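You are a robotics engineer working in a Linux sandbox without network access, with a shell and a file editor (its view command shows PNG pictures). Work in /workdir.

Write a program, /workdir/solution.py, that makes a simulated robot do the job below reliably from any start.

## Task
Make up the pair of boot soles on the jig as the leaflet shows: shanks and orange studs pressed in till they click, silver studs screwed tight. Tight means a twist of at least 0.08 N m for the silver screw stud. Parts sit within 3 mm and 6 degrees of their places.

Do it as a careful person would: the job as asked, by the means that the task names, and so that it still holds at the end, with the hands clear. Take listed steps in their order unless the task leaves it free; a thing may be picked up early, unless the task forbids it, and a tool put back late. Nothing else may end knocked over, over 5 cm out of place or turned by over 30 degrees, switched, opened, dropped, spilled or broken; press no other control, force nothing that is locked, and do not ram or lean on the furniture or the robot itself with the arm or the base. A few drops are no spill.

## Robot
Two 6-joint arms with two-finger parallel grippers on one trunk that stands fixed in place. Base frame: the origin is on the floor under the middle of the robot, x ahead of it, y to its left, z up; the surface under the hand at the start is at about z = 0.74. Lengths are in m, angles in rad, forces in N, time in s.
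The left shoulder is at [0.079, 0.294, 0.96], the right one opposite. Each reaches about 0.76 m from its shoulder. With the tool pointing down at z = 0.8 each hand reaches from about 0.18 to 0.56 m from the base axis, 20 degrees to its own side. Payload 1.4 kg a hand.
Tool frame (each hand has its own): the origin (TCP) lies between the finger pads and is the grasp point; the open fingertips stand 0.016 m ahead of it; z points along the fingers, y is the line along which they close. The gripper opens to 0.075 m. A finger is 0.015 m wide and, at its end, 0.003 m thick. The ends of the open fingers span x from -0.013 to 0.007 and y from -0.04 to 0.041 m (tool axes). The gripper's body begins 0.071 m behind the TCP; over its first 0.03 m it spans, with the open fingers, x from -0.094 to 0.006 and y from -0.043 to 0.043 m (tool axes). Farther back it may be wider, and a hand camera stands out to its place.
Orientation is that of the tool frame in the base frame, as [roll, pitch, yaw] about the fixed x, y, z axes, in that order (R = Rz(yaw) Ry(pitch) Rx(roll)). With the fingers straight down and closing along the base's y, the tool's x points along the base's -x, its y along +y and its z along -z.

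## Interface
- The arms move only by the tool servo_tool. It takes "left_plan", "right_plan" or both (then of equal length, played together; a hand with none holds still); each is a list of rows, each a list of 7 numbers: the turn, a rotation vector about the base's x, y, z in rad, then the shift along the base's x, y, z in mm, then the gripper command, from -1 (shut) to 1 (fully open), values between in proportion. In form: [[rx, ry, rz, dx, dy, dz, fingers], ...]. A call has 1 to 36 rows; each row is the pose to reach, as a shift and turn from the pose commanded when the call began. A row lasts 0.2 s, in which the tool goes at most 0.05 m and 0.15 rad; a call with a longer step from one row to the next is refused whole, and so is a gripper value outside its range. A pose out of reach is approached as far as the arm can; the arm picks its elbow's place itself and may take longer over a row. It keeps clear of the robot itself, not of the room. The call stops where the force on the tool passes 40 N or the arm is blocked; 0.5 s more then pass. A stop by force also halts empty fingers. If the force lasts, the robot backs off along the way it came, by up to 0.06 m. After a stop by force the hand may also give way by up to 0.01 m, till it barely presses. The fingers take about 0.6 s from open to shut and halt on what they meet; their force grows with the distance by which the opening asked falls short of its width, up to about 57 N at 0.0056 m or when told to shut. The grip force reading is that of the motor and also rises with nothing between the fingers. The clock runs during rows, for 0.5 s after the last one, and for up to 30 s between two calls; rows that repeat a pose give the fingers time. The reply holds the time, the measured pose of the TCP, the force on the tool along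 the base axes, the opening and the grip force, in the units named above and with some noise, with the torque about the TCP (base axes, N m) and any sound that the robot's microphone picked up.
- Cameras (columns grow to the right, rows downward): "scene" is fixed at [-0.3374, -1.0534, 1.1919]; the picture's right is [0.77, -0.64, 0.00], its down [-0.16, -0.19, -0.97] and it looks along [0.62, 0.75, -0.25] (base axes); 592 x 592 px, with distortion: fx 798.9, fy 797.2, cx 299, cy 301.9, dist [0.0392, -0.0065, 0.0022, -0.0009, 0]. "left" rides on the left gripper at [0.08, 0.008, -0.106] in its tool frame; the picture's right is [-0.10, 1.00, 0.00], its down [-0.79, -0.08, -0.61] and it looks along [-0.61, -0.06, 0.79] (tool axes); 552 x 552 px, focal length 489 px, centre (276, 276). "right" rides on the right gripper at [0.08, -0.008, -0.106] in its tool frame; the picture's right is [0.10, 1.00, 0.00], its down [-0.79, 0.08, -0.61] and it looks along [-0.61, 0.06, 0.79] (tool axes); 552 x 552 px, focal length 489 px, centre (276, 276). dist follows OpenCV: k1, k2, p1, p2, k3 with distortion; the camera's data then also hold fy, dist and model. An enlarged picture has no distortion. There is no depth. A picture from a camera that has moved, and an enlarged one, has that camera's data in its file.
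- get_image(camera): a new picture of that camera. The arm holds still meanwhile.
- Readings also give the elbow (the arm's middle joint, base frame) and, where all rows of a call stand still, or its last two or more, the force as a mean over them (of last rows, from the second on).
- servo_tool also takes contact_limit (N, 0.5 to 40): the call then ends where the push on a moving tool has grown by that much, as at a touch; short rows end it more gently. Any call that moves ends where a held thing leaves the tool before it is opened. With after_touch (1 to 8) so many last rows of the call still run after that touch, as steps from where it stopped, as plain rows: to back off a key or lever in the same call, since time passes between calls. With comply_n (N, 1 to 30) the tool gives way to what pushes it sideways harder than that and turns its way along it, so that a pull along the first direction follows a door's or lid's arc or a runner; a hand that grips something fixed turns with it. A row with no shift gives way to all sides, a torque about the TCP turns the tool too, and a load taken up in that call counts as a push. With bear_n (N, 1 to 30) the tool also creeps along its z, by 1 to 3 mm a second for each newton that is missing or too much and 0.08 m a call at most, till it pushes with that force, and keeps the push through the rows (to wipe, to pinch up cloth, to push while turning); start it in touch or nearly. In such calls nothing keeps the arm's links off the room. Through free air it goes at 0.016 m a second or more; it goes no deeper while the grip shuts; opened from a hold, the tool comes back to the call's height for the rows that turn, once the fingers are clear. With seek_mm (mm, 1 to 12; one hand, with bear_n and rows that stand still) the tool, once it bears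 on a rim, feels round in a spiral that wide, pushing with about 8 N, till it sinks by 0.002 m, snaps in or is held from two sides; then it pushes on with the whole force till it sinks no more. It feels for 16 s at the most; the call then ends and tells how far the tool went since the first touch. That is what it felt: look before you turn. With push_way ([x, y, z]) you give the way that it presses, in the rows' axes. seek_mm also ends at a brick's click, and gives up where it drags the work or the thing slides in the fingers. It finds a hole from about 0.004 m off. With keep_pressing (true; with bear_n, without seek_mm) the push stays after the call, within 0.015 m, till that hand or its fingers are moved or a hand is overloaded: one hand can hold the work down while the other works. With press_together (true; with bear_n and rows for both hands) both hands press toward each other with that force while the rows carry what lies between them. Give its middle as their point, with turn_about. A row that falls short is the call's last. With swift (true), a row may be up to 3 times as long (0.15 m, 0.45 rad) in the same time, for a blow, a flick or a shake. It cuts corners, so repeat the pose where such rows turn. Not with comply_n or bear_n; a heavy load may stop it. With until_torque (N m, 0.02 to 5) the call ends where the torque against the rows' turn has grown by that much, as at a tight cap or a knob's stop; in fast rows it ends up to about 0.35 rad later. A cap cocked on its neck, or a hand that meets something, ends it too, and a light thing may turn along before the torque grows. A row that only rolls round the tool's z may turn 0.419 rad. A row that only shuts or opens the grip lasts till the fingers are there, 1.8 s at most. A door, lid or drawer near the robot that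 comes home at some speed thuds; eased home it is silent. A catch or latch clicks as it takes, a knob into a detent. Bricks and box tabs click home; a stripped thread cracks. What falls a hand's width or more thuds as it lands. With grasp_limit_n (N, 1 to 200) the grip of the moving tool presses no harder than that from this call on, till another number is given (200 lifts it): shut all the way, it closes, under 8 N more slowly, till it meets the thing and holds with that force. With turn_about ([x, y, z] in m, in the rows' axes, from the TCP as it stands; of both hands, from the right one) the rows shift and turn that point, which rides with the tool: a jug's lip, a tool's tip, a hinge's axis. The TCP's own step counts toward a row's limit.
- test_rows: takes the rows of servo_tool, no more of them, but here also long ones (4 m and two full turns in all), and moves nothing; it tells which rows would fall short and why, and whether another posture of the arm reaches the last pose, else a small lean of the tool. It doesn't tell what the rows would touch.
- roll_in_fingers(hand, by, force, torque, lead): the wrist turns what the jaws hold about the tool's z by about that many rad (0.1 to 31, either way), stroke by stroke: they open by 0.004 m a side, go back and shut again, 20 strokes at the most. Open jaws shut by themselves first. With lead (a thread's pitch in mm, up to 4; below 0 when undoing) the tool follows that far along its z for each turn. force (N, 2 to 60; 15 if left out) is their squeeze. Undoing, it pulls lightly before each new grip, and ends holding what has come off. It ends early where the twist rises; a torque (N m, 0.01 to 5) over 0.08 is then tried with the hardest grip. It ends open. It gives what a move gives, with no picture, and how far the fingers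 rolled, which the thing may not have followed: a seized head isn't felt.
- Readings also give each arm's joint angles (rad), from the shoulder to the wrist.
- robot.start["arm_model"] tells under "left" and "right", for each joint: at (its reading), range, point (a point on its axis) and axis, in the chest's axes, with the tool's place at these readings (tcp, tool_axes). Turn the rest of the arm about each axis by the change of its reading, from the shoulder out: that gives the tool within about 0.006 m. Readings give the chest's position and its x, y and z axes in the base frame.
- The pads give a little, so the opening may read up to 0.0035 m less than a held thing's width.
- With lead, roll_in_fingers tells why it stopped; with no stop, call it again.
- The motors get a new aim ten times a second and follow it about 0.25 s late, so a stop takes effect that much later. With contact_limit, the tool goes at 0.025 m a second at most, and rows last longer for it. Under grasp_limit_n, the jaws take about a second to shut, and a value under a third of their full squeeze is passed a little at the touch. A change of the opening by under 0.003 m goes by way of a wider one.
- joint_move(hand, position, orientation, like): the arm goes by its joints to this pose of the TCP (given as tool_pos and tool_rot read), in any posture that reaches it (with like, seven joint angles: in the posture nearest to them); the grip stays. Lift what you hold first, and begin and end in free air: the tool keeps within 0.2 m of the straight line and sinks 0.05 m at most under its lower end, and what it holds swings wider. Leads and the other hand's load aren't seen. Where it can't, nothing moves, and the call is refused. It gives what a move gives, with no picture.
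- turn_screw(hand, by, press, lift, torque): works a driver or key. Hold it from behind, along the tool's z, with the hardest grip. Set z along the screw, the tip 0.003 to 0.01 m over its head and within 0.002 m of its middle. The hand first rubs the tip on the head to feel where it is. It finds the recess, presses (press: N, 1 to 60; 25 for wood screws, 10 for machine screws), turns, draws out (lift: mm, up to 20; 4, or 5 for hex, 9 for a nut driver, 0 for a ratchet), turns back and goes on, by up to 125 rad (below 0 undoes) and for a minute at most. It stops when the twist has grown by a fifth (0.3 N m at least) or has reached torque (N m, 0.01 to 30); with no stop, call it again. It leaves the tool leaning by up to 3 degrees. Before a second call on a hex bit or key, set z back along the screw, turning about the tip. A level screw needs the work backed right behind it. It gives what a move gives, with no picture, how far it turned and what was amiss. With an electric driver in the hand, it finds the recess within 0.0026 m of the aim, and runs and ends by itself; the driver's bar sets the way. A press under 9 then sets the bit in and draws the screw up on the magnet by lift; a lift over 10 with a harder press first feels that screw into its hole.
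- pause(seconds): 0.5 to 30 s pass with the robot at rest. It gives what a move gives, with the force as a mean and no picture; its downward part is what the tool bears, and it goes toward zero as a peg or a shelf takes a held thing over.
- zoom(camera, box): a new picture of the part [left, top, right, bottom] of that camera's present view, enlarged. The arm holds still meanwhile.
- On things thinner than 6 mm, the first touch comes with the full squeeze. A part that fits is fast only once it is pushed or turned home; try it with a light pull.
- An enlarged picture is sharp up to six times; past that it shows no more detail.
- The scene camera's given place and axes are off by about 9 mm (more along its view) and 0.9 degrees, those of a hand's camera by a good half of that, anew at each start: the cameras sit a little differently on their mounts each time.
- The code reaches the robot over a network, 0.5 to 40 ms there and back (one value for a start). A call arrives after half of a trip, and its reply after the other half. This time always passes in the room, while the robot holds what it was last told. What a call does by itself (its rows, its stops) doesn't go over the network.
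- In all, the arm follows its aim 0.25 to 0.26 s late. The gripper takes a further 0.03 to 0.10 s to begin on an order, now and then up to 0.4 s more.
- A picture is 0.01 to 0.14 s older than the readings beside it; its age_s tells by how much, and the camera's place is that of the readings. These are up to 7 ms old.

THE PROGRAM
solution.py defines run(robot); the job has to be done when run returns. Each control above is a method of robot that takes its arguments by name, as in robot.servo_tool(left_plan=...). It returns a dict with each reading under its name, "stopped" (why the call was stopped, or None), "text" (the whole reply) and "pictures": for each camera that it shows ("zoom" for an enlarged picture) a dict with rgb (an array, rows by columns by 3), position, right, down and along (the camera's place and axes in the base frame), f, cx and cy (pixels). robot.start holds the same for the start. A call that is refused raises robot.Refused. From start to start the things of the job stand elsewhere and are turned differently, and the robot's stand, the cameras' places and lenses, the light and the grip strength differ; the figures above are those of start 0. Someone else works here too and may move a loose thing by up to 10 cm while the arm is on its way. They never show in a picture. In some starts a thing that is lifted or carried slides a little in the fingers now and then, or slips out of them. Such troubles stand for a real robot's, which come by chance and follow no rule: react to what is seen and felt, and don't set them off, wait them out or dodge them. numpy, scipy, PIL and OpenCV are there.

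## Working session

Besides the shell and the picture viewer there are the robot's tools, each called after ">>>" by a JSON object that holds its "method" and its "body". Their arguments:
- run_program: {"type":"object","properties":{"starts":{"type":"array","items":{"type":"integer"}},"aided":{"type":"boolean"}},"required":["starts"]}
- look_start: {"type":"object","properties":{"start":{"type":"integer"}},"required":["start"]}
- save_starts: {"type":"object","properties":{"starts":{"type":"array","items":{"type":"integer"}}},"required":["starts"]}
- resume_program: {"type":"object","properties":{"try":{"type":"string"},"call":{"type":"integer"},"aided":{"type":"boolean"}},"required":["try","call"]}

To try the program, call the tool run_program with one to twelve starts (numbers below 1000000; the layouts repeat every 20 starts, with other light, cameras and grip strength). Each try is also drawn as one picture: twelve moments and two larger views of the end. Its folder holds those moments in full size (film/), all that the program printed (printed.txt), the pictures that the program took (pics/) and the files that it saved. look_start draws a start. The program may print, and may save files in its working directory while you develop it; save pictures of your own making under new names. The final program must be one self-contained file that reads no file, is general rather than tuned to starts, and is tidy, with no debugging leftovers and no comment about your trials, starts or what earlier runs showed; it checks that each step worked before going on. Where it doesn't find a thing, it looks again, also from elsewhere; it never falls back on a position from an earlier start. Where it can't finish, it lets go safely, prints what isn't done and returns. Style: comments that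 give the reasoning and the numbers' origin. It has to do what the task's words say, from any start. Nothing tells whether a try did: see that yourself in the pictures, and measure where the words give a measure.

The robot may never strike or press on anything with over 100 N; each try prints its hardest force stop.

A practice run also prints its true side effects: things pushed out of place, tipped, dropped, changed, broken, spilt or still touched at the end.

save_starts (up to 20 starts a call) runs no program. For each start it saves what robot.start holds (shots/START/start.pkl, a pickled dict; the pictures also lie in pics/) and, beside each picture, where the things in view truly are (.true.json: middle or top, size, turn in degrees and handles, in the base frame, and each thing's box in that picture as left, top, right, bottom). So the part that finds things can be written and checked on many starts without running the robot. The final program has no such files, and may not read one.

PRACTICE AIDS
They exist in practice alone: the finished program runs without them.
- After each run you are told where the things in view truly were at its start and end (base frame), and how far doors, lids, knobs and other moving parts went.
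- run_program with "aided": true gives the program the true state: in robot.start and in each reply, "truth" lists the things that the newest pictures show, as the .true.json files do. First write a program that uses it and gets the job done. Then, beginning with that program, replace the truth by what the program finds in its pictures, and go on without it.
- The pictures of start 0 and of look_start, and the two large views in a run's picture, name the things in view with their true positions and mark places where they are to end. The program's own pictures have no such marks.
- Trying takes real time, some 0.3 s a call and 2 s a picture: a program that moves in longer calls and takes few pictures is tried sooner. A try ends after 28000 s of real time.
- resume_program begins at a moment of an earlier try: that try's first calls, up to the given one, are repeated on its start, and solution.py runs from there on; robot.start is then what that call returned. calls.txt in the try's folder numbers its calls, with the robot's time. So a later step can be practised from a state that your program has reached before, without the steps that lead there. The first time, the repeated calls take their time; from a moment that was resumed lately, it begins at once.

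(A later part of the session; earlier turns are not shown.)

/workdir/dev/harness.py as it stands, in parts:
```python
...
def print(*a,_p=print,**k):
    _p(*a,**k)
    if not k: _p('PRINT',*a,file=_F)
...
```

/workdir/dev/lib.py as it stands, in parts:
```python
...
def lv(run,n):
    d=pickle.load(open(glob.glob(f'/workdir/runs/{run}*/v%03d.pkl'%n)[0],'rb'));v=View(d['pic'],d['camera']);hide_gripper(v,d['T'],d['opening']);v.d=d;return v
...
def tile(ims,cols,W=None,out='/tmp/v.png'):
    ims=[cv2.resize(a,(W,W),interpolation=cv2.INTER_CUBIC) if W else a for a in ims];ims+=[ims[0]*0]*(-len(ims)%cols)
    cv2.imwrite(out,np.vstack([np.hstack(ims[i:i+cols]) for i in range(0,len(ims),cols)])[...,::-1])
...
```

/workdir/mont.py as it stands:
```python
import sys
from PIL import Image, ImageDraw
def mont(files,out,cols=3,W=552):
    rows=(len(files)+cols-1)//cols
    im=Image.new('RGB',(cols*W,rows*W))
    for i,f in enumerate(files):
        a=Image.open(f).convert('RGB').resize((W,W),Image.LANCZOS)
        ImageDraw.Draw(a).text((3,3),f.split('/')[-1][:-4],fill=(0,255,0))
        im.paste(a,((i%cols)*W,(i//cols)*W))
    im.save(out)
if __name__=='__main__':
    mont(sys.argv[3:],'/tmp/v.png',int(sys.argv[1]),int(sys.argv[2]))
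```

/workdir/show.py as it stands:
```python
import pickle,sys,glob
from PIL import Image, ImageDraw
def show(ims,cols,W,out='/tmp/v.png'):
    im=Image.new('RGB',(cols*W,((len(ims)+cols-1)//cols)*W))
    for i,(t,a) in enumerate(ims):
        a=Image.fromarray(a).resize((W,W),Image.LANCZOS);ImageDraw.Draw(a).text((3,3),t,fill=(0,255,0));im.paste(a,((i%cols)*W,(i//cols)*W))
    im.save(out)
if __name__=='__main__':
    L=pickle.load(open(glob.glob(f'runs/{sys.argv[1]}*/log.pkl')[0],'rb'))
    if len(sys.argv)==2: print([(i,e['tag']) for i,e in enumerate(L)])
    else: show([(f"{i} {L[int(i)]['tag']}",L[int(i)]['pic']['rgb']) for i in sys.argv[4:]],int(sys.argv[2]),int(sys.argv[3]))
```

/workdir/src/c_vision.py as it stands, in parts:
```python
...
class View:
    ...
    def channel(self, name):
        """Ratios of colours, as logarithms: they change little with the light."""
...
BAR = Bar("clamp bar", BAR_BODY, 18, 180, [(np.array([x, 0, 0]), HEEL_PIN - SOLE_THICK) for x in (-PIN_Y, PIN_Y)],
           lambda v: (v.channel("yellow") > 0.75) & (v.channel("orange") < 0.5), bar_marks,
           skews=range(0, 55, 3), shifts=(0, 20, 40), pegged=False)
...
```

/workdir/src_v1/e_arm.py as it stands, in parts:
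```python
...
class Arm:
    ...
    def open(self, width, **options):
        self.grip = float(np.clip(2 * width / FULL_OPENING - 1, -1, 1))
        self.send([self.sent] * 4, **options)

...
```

```bash
cd /workdir && awk '/===== 3/{f=1} f' runs/032_start72/dev.txt | cut -c1-250 | head -90
```

```text
===== 3 right clamp bar 12:38:33
#74 t=144.2  right go<take<once  (18, array([206.0, -31.0, -109.5])) -> [648.5 -335.3 793.0] F [-2.2, 0.2, 0.8] M [0.01, 0.0, -0.02] w 0.0612 0.0   8.2s
#75 pic 30 right ['see_loose', 'take'] 2.9s
   fit see_loose share 0.95 n 284 x [1.1 -2.6 -0.0 0.0 -0.3 0.3 -0.6 0.0] doubt [0.3 0.4 0.3 0.3 0.1 0.2] T [668.8 -323.3 752.5] [0.2 -0.2 86.0]
#76 t=146.6  right land<take<once  (9, array([11.1, 8.5, -22.9])) -> [660.2 -326.9 771.4] F [-1.7, -0.4, 0.3] M [0.01, 0.03, 0.06] w 0.0612 0.2   2.6s
   LAND lead [1.2 1.5 -3.3] [-0.0 0.1 0.2] off [0.5 -0.1 1.3] [0.2 -0.2 0.1]
#77 pic 31 right ['see_loose', 'take'] 1.5s
   fit see_loose share 0.79 n 217 x [0.4 -1.4 -0.6 -0.1 -0.2 0.2 0.1 0.0] doubt [0.3 0.3 0.2 0.3 0.1 0.2] T [670.3 -323.0 751.9] [0.3 -0.4 86.2]
#78 t=148.1  right press<take<once  (4, array([-8.8, 0.0, -13.2])) -> [659.2 -326.8 766.8] F [-0.1, -1.0, 2.4] M [-0.1, -0.07, -0.03] w 0.0609 0.1   4.9s
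   PRESS (2,) {} moved [-1.0 0.1 -4.6] [-0.0 0.4 -0.1]
#79 pic 32 right ['see_loose', 'take'] 1.5s
   fit see_loose share 0.65 n 175 x [-0.8 1.7 -0.3 0.0 0.1 -0.3 -0.3 0.4] doubt [0.3 0.3 0.2 0.3 0.1 0.2] T [668.5 -323.6 752.5] [0.2 -0.3 85.9]
#80 t=150.7  right land<settle<take  (10, array([8.8, -0.8, 10.9])) -> [661.7 -327.7 769.8] F [-0.9, 0.7, 0.2] M [0.0, 0.0, 0.03] w 0.0609 0.2   6.5s
   LAND lead [0.2 1.5 -4.1] [-0.1 0.1 0.1] off [1.7 0.0 1.2] [0.1 -0.1 0.1]
#81 t=153.0  right land<settle<take  (9, array([-1.0, 0.0, -0.7])) -> [661.0 -327.0 769.4] F [0.0, -0.3, 0.3] M [0.03, 0.01, 0.01] w 0.0609 0.1   2.6s
   LAND lead [-0.4 1.1 -4.6] [-0.2 0.3 0.0] off [1.0 0.7 0.8] [0.1 -0.2 0.1]
#82 t=154.3  right jaws<take<once  (3, array([0.0, 0.0, 0.0])) -> [665.7 -326.3 774.9] F [0.2, -0.9, -0.8] M [0.03, 0.03, 0.0] w 0.0259 0.0 stopped in row 2 (right hand): the held thing left the tool; the commanded pose is now the measured one  4.5s
   TEXT ['stopped in row 2 (right hand): the held thing left the tool; the commanded pose is now the measured one']
#83 t=155.6  right jaws<take<once  (3, array([0.0, 0.0, 0.0])) -> [665.1 -326.8 773.8] F [1.2, 0.4, -0.4] M [-0.02, 0.0, 0.0] w 0.0609 0.1   1.7s
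PRINT Trying again: the clamp bar lay askew.
#84 t=156.8  right go<search<locate  (3, array([-0.5, -0.5, 20.9])) -> [663.7 -327.0 788.0] F [-3.7, 1.3, -0.6] M [-0.01, -0.05, -0.04] w 0.0609 0.1   1.6s
#85 t=161.0  right go<search<locate  (18, array([-221.0, 24.0, 104.1])) -> [443.8 -303.9 902.1] F [-0.4, -0.8, -0.1] M [0.05, 0.05, 0.04] w 0.075 0.1   4.9s
#86 pic 33 right ['search', 'locate'] 2.1s
   fit fits_on share 0.72 n 85 x [8.2 -1.1 0.0 0.0 0.0 -0.8 -0.7 -0.1] doubt [0.8 0.5 0.5 0.1 0.1 0.3] T [661.9 -333.5 752.5] [0.0 0.0 47.2]
   fit fits_on share 0.73 n 87 x [6.1 -1.1 0.0 -0.0 0.0 -0.8 -0.0 -0.1] doubt [0.8 0.5 0.5 0.1 0.1 0.3] T [674.9 -336.4 739.5] [-0.0 0.0 47.2]
   fit fits_on share 0.73 n 85 x [9.5 -1.1 -0.0 0.0 0.0 -0.8 -1.1 -0.1] doubt [0.7 0.5 0.5 0.1 0.1 0.3] T [654.0 -331.7 760.5] [0.0 0.0 47.2]
   fit find share 0.72 n 86 x [-0.1 -0.2 -0.2 -0.4 0.4 -0.3 -0.0 -0.0] doubt [3.6 5.4 6.1 5.3 3.5 3.0] T [674.9 -336.6 739.4] [-0.5 0.2 46.8]
   fit fits_on share 1.00 n 71 x [0.1 -0.7 -0.1 -0.0 0.0 1.8 -0.6 0.0 0.0] doubt [0.2 0.5 0.5 0.1 0.1 0.6] T [607.1 -310.0 752.4] [-0.0 0.0 85.8]
   fit fits_on share 1.00 n 36 x [1.3 -0.1 0.0 -0.0 0.0 0.3 -0.2 0.0] doubt [0.3 0.2 0.5 0.1 0.1 4.9] T [510.2 -327.8 752.5] [-0.0 0.0 0.3]
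   fit fits_on share 1.00 n 35 x [1.3 0.2 0.0 -0.0 0.0 0.1 -0.1 0.0] doubt [0.3 0.2 0.5 0.1 0.1 4.8] T [513.9 -277.9 752.5] [-0.0 0.0 0.1]
   fit fits_on share 1.00 n 33 x [1.7 -0.2 0.0 -0.0 0.0 0.2 -0.3 0.0] doubt [0.4 0.2 0.5 0.1 0.1 4.8] T [555.0 -331.2 752.5] [-0.0 0.0 0.2]
   fit fits_on share 1.00 n 33 x [1.6 0.2 0.0 -0.0 0.0 -0.2 -0.1 0.0] doubt [0.4 0.2 0.5 0.1 0.1 4.9] T [558.7 -281.3 752.5] [-0.0 0.0 -0.2]
   fit fits_on share 0.84 n 102 x [-0.1 0.3 0.0 0.0 -0.0 -7.4 -0.1 0.1 0.0 0.2] doubt [0.2 0.1 0.5 0.1 0.1 1.6] T [464.9 -324.4 752.5] [0.0 -0.0 -1.4]
   fit fits_on share 0.76 n 91 x [0.1 0.3 0.1 0.0 0.0 -2.7 -0.0 0.3 0.0 0.1] doubt [0.2 0.1 0.5 0.1 0.1 1.6] T [468.7 -274.6 752.6] [0.0 0.0 -2.7]
   fit fits_on share 0.40 n 24 x [7.8 2.5 0.1 -0.0 0.0 1.6 -0.0 -0.0 0.0 0.0] doubt [0.7 0.4 0.5 0.1 0.1 4.4] T [589.5 -101.9 752.6] [-0.0 0.0 43.6]
#87 t=166.1  right go<take<once  (17, array([214.1, -42.7, -122.6])) -> [656.2 -346.7 778.4] F [-3.0, -0.1, -0.6] M [0.0, 0.07, 0.05] w 0.0391 0.1   6.0s
#88 pic 34 right ['see_loose', 'take'] 3.0s
   fit see_loose share 0.13 n 33 x [0.1 12.0 0.8 -0.0 0.0 1.4 0.5 -0.0] doubt [1.3 0.2 0.8 0.3 0.3 0.2] T [666.1 -328.2 740.3] [-0.1 0.0 48.6]
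PRINT Trying again: the clamp bar is no longer where it was seen.
#89 t=167.5  right go<search<locate  (4, array([-2.0, -1.1, 23.1])) -> [655.0 -346.1 795.6] F [-9.9, 2.0, 0.7] M [-0.01, -0.09, 0.06] w 0.0391 0.0   1.5s
#90 t=171.6  right go<search<locate  (17, array([-212.1, 43.9, 99.5])) -> [442.7 -303.8 902.1] F [0.7, -0.3, 1.2] M [0.0, 0.03, 0.03] w 0.0749 0.1   5.1s
#91 pic 35 right ['search', 'locate'] 1.4s
   fit fits_on share 0.78 n 80 x [-0.0 -1.0 -0.0 0.0 -0.0 -0.9 -0.7 0.0] doubt [8.0 0.5 0.5 0.1 0.1 0.3] T [655.8 -339.9 752.5] [0.0 -0.0 47.1]
   fit fits_on share 0.72 n 85 x [6.8 -1.1 0.0 -0.0 0.0 -0.9 -0.1 -0.1] doubt [0.8 0.5 0.5 0.1 0.1 0.3] T [674.8 -336.3 739.5] [-0.0 0.0 47.1]
   fit fits_on share 0.72 n 84 x [10.0 -1.1 -0.0 0.0 0.0 -0.8 -1.1 -0.1] doubt [0.8 0.5 0.5 0.1 0.1 0.3] T [653.8 -331.7 760.5] [0.0 0.0 47.2]
   fit find share 0.73 n 86 x [-0.0 -0.4 -0.4 -0.5 0.4 -0.3 -0.1 -0.0] doubt [3.6 5.4 6.1 5.3 3.5 3.0] T [675.0 -336.6 739.1] [-0.6 0.2 46.8]
   fit fits_on share 1.00 n 71 x [0.1 -0.7 -0.1 -0.0 0.0 1.8 -0.6 0.0 0.0] doubt [0.2 0.5 0.5 0.1 0.1 0.6] T [606.9 -310.0 752.4] [-0.0 0.0 85.8]
   fit fits_on share 1.00 n 36 x [1.4 -0.2 0.0 -0.0 0.0 0.2 -0.3 0.0] doubt [0.3 0.2 0.5 0.1 0.1 4.9] T [510.0 -327.8 752.5] [-0.0 0.0 0.2]
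   fit fits_on share 1.00 n 35 x [1.3 0.2 0.0 -0.0 0.0 0.2 -0.1 0.0] doubt [0.3 0.2 0.5 0.1 0.1 4.9] T [513.8 -278.0 752.5] [-0.0 0.0 0.2]
   fit fits_on share 1.00 n 33 x [1.6 -0.2 0.0 -0.0 0.0 0.1 -0.3 0.0] doubt [0.4 0.2 0.5 0.1 0.1 4.9] T [554.8 -331.2 752.5] [-0.0 0.0 0.1]
   fit fits_on share 1.00 n 33 x [1.6 0.2 0.0 -0.0 0.0 -0.1 -0.2 0.0] doubt [0.4 0.2 0.5 0.1 0.1 4.9] T [558.5 -281.4 752.5] [-0.0 0.0 -0.1]
   fit fits_on share 0.82 n 98 x [0.1 0.3 0.0 0.0 -0.0 -10.5 -0.1 0.0 0.1 0.3] doubt [0.2 0.1 0.5 0.1 0.1 1.7] T [464.7 -324.3 752.5] [0.0 -0.0 1.5]
   fit fits_on share 0.76 n 92 x [0.3 0.2 0.0 0.0 -0.0 5.4 -0.1 0.3 -0.1 0.2] doubt [0.2 0.1 0.5 0.1 0.1 1.7] T [468.6 -274.5 752.5] [0.0 -0.0 53.4]
   fit fits_on share 0.52 n 23 x [6.7 3.8 0.1 -0.0 0.0 3.2 -0.0 -0.0 -0.0 0.0] doubt [0.8 0.6 0.5 0.1 0.1 4.3] T [586.1 -101.9 752.6] [-0.0 -0.0 45.2]
#92 t=176.6  right go<take<once  (17, array([214.0, -42.7, -122.6])) -> [657.7 -346.0 781.3] F [-0.3, -0.2, 1.1] M [0.01, -0.02, 0.03] w 0.0389 0.0   5.4s
#93 pic 36 right ['see_loose', 'take'] 3.3s
   fit see_loose share 0.14 n 33 x [-0.5 11.4 1.2 -0.0 0.0 1.7 0.9 0.0] doubt [1.2 0.1 0.7 0.3 0.3 0.2] T [666.1 -328.9 740.7] [-0.0 -0.0 48.9]
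PRINT Trying again: the clamp bar is no longer where it was seen.
#94 t=178.1  right go<search<locate  (4, array([-0.4, -0.5, 26.0])) -> [655.4 -345.7 795.0] F [0.2, 0.6, -1.2] M [0.01, -0.04, 0.0] w 0.0389 0.1   1.5s
#95 t=182.1  right go<search<locate  (17, array([-213.6, 43.2, 96.6])) -> [442.9 -303.6 901.8] F [-0.7, -0.1, 0.4] M [0.0, 0.05, 0.02] w 0.0752 0.1   4.0s
#96 pic 37 right ['search', 'locate'] 2.1s
   fit fits_on share 0.71 n 82 x [9.4 -1.1 0.0 0.0 0.0 -0.8 -0.6 -0.1] doubt [0.8 0.5 0.5 0.1 0.1 0.3] T [662.2 -333.5 752.5] [0.0 0.0 47.2]
   fit fits_on share 0.71 n 82 x [7.4 -1.1 0.0 -0.0 0.0 -0.8 -0.0 -0.1] doubt [0.8 0.5 0.5 0.1 0.1 0.3] T [675.2 -336.4 739.5] [-0.0 0.0 47.2]
   fit fits_on share 0.80 n 78 x [-0.0 -1.0 -0.0 0.0 -0.0 -0.8 -1.0 0.0] doubt [8.0 0.5 0.5 0.1 0.1 0.3] T [647.0 -339.5 760.5] [0.0 0.0 47.2]
   fit find share 0.71 n 82 x [1.1 -1.8 -2.2 1.3 0.1 -0.2 -0.4 -0.0] doubt [3.6 5.4 6.0 5.2 3.5 3.1] T [664.3 -334.0 750.3] [1.2 0.7 47.0]
   fit fits_on share 1.00 n 71 x [0.1 -0.7 -0.1 -0.0 0.0 1.8 -0.6 0.0 0.0] doubt [0.2 0.5 0.5 0.1 0.1 0.6] T [607.3 -309.9 752.4] [-0.0 0.0 85.8]
   fit fits_on share 1.00 n 36 x [1.3 -0.2 0.0 -0.0 0.0 0.3 -0.2 0.0] doubt [0.3 0.2 0.5 0.1 0.1 4.9] T [510.3 -327.7 752.5] [-0.0 0.0 0.3]
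   fit fits_on share 1.00 n 35 x [1.3 0.3 0.0 0.0 0.0 0.3 -0.1 0.0] doubt [0.3 0.2 0.5 0.1 0.1 4.9] T [514.1 -277.8 752.5] [0.0 0.0 0.3]
   fit fits_on share 1.00 n 33 x [1.5 -0.2 0.0 -0.0 0.0 0.0 -0.3 0.0] doubt [0.4 0.2 0.5 0.1 0.1 4.9] T [555.2 -331.1 752.5] [-0.0 0.0 0.0]
   fit fits_on share 1.00 n 33 x [1.6 0.2 0.0 0.0 0.0 -0.1 -0.2 0.0] doubt [0.4 0.2 0.5 0.1 0.1 4.9] T [558.9 -281.2 752.5] [0.0 0.0 -0.1]
   fit fits_on share 0.86 n 103 x [-0.0 0.3 0.0 0.0 -0.0 -7.3 -0.1 0.1 0.0 0.2] doubt [0.2 0.1 0.5 0.1 0.1 1.6] T [465.0 -324.3 752.5] [0.0 -0.0 -1.3]
   fit fits_on share 0.74 n 89 x [0.3 0.2 0.1 0.0 -0.0 1.9 -0.1 0.3 -0.0 0.2] doubt [0.2 0.2 0.5 0.1 0.1 1.8] T [468.8 -274.4 752.6] [0.0 -0.0 55.9]
   fit fits_on share 0.47 n 20 x [7.6 3.3 0.1 -0.0 0.0 1.5 -0.0 -0.1 -0.0 0.0] doubt [0.8 0.6 0.5 0.1 0.1 4.3] T [586.5 -101.5 752.6] [-0.0 0.0 43.5]
#97 t=187.0  right go<take<once  (18, array([201.9, -40.1, -109.2])) -> [643.4 -344.7 793.3] F [-2.5, 0.8, 0.4] M [-0.03, 0.05, -0.01] w 0.036 0.0   4.9s
#98 pic 38 right ['see_loose', 'take'] 3.0s
   fit see_loose share 0.52 n 126 x [0.5 -1.0 -0.9 -0.0 -0.2 0.0 -0.3 0.0] doubt [1.7 0.1 0.6 0.3 0.2 0.1] T [663.2 -333.9 751.6] [0.1 -0.2 47.2]
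#99 t=189.4  right land<take<once  (9, array([10.6, 7.5, -24.0])) -> [656.4 -337.5 768.7] F [-1.8, 0.5, 0.3] M [0.04, 0.03, 0.03] w 0.036 0.0   2.8s
   LAND lead [1.1 2.0 -2.2] [0.2 -0.2 0.0] off [2.3 -0.2 -0.5] [-0.2 -0.2 0.4]
#100 pic 39 right ['see_loose', 'take'] 1.7s
   fit see_loose share 0.15 n 42 x [0.1 0.1 0.2 0.0 -0.0 -0.0 0.1 -0.0] doubt [1.9 0.2 0.6 0.3 0.2 0.1] T [663.1 -333.7 751.7] [0.1 -0.2 47.2]
PRINT Trying again: the clamp bar is no longer where it was seen.
#101 t=190.8  right go<search<locate  (4, array([-0.3, -2.1, 24.0])) -> [653.3 -336.7 783.1] F [-1.9, -0.6, -0.4] M [0.01, -0.02, 0.05] w 0.036 0.0   1.5s
#102 t=195.2  right go<search<locate  (19, array([-212.3, 34.7, 109.2])) -> [441.9 -303.3 902.3] F [-1.3, -0.2, 0.9] M [0.06, 0.04, 0.04] w 0.0749 0.1   5.8s
#103 pic 40 right ['search', 'locate'] 1.6s
   fit fits_on share 0.72 n 83 x [9.4 -1.2 0.0 0.0 0.0 -0.8 -0.7 -0.1] doubt [0.8 0.5 0.5 0.1 0.1 0.3] T [660.9 -333.5 752.5] [0.0 0.0 47.2]
   fit fits_on share 0.72 n 82 x [7.5 -1.2 0.0 -0.0 0.0 -0.8 -0.1 -0.1] doubt [0.8 0.5 0.5 0.1 0.1 0.3] T [673.9 -336.3 739.5] [-0.0 0.0 47.2]
   fit fits_on share 0.83 n 78 x [-0.0 -1.0 -0.0 0.0 -0.0 -0.8 -1.1 0.0] doubt [8.0 0.5 0.5 0.1 0.1 0.3] T [645.7 -339.5 760.5] [0.0 0.0 47.2]
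   fit find share 0.73 n 84 x [1.1 -1.8 -2.2 1.5 0.1 -0.1 -0.5 -0.0] doubt [3.6 5.4 6.0 5.4 3.5 3.0] T [663.0 -333.9 750.3] [1.3 0.7 47.1]
   fit fits_on share 1.00 n 71 x [0.0 -0.7 -0.1 -0.0 0.0 1.7 -0.6 0.0 0.0] doubt [0.2 0.5 0.5 0.1 0.1 0.6] T [606.1 -310.0 752.4] [-0.0 0.0 85.7]
   fit fits_on share 1.00 n 36 x [1.3 -0.2 0.0 -0.0 0.0 0.4 -0.3 0.0] doubt [0.3 0.2 0.5 0.1 0.1 4.9] T [509.3 -327.8 752.5] [-0.0 0.0 0.4]
```

```bash
cd /workdir && python3 mont.py 3 1800 runs/032_start72/o030.jpg runs/032_start72/o031.jpg runs/032_start72/o033.jpg runs/032_start72/o034.jpg runs/032_start72/o038.jpg runs/032_start72/o039.jpg
```

```text
(no output)
```

View /tmp/v.png

```text
read_image /tmp/v.png failed: ret.returncode=1, ret.stderr=b'convert: the picture is 5400x3600 pixels; each side may be at most 4096\n'
```

```bash
cd /workdir && python3 mont.py 3 600 runs/032_start72/o030.jpg runs/032_start72/o031.jpg runs/032_start72/o033.jpg runs/032_start72/o034.jpg runs/032_start72/o038.jpg runs/032_start72/o039.jpg
```

```text
(no output)
```

View /tmp/v.png

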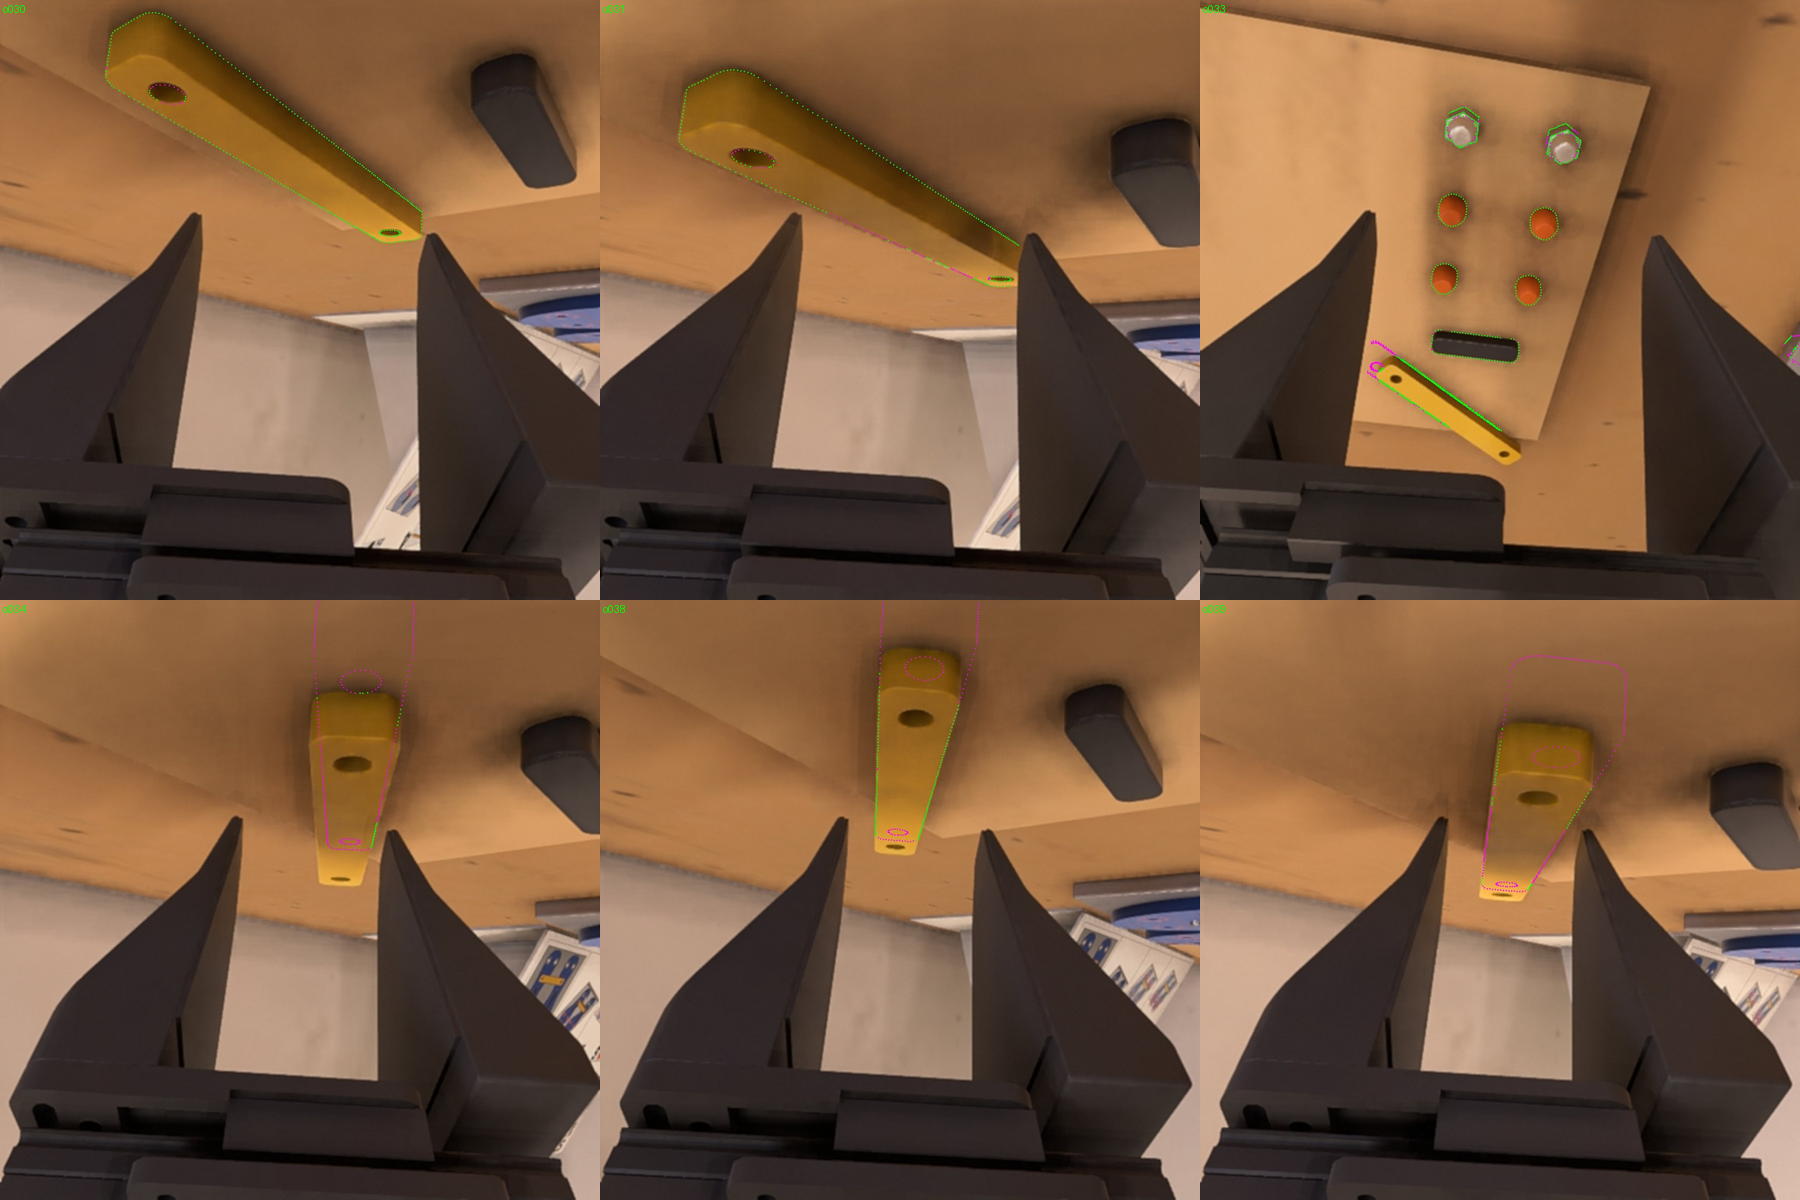

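```bash
cd /workdir && cat dev/lib.py | head -60; cat > /tmp/t1.py <<'E'
exec(open('/workdir/dev/lib.py').read())
import pickle
ims=[]
for n in (33,35):
    v,d=lv('runs/032_start72/v%03d.pkl'%n) if False else (None,None)
E
ls runs/032_start72 | head -100 | tr '\n' ' '
```

```text
import glob,pickle,sys,json
sys.path.append('/workdir')
for _f in sorted(glob.glob('/workdir/src/[a-y]_*.py')): exec(compile(open(_f).read(),_f,'exec'))
from show import show
np.set_printoptions(precision=3,suppress=True,linewidth=200)
def log(n): return pickle.load(open(glob.glob(f'/workdir/runs/{n}*/log.pkl')[0],'rb'))
def shot(s): return pickle.load(open(f'/workdir/shots/{s}/start.pkl','rb'))
def camT(p):
    u,_,vt=np.linalg.svd(np.array([p['right'],p['down'],p['along']]).T);return pose(p['position'],u@vt)
def rd(r,h): return pose(r[h+'_tool_pos'],Rotation.from_euler('xyz',r[h+'_tool_rot']).as_matrix())
def overlay(fit,A=None):
    v=fit.view
    if A is None: A=v.rgb.copy();A[v.hidden>0]=A[v.hidden>0]*0.7+np.array([0,40,0])
    for m,P,uv,n,_ in fit.laid():
        off,ok=m.trace(v,uv,n,2)
        for u,o,k in zip(uv,off,ok): cv2.circle(A,(int(u[0]),int(u[1])),0,(0,255,0) if k and abs(o)<1.2 else (255,0,255),2)
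    return A
def lv(run,n):
    d=pickle.load(open(glob.glob(f'/workdir/runs/{run}*/v%03d.pkl'%n)[0],'rb'));v=View(d['pic'],d['camera']);hide_gripper(v,d['T'],d['opening']);v.d=d;return v
def mmdeg(g): return np.r_[g[:3]*1e3,g[3:6]/DEG,g[6:]]
def tile(ims,cols,W=None,out='/tmp/v.png'):
    ims=[cv2.resize(a,(W,W),interpolation=cv2.INTER_CUBIC) if W else a for a in ims];ims+=[ims[0]*0]*(-len(ims)%cols)
    cv2.imwrite(out,np.vstack([np.hstack(ims[i:i+cols]) for i in range(0,len(ims),cols)])[...,::-1])
def closeup(fit,half=50,k=5,P=None):
    v=fit.view;c=v.project(fit.T,np.zeros((1,3)) if P is None else P)[0];x,y=int(c[0])-half,int(c[1])-half
    A=cv2.warpAffine(v.rgb,np.array([[k,0,-x*k+(k-1)/2],[0,k,-y*k+(k-1)/2]],float),(2*half*k,)*2,flags=cv2.INTER_CUBIC)
    for m,P,uv,n,_ in fit.laid():
        off,ok=m.trace(v,uv,n,2)
        for u,o,kk in zip(uv,off,ok): cv2.circle(A,(int((u[0]-x)*k),int((u[1]-y)*k)),1,(0,255,0) if kk and abs(o)<1.2 else (255,0,255),-1)
    return A
calls.txt ck_28.pkl ck_50.pkl ck_73.pkl dev.txt film film.png moves.pkl o001.jpg o002.jpg o003.jpg o004.jpg o005.jpg o006.jpg o007.jpg o008.jpg o009.jpg o010.jpg o011.jpg o012.jpg o013.jpg o014.jpg o015.jpg o016.jpg o017.jpg o018.jpg o019.jpg o020.jpg o021.jpg o022.jpg o023.jpg o024.jpg o025.jpg o026.jpg o027.jpg o028.jpg o029.jpg o030.jpg o031.jpg o032.jpg o033.jpg o034.jpg o035.jpg o036.jpg o037.jpg o038.jpg o039.jpg o040.jpg o041.jpg o042.jpg o043.jpg o044.jpg o045.jpg o046.jpg o047.jpg o048.jpg o049.jpg o050.jpg pics printed.txt solution.py v001.pkl v002.pkl v003.pkl v004.pkl v005.pkl v006.pkl v007.pkl v008.pkl v009.pkl v010.pkl v011.pkl v012.pkl v013.pkl v014.pkl v015.pkl v016.pkl v017.pkl v018.pkl v019.pkl v020.pkl v021.pkl v022.pkl v023.pkl v024.pkl v025.pkl v026.pkl v027.pkl v028.pkl v029.pkl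 v030.pkl v031.pkl v032.pkl v033.pkl v034.pkl v035.pkl v036.pkl v037.pkl v038.pkl v039.pkl 
```

```bash
cd /workdir && cat > /tmp/t1.py <<'E'
exec(open('/workdir/dev/lib.py').read())
ims=[]
for n in (33,35):
    v=lv('032_start72',n)
    m=BAR.mask(v);A=v.rgb.copy();A[m]=(0,0,255)
    y=np.clip((v.channel('yellow')-0.3)*200,0,255).astype(np.uint8);o=np.clip((v.channel('orange'))*400,0,255).astype(np.uint8)
    ims+=[A,np.dstack([y]*3),np.dstack([o]*3)]
    print(np.median(v.channel('yellow')[v.hidden==0]),np.median(v.channel('orange')[v.hidden==0]))
    for p in((250,380),(280,415),(300,300),(260,330),(400,420)): print(p,v.rgb[p[1],p[0]],v.channel('yellow')[p[1],p[0]],v.channel('orange')[p[1],p[0]])
tile(ims,3,600)
E
python3 /tmp/t1.py
```

```text
0.41689396 0.32750368
(250, 380) [112  67  11] 1.2339535 0.4508338
(280, 415) [137  91  13] 1.415853 0.3692174
(300, 300) [168 119  74] 0.42085028 0.3177595
(260, 330) [123  90  63] 0.30748463 0.28030205
(400, 420) [176 122  73] 0.45518875 0.33860207
0.41744137 0.3272128
(250, 380) [102  61  12] 1.1124058 0.4457388
(280, 415) [189 134  42] 0.9946227 0.31969786
(300, 300) [166 119  73] 0.43254614 0.30658627
(260, 330) [79 58 41] 0.27820325 0.2623644
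(400, 420) [173 118  71] 0.44869423 0.35282135
```

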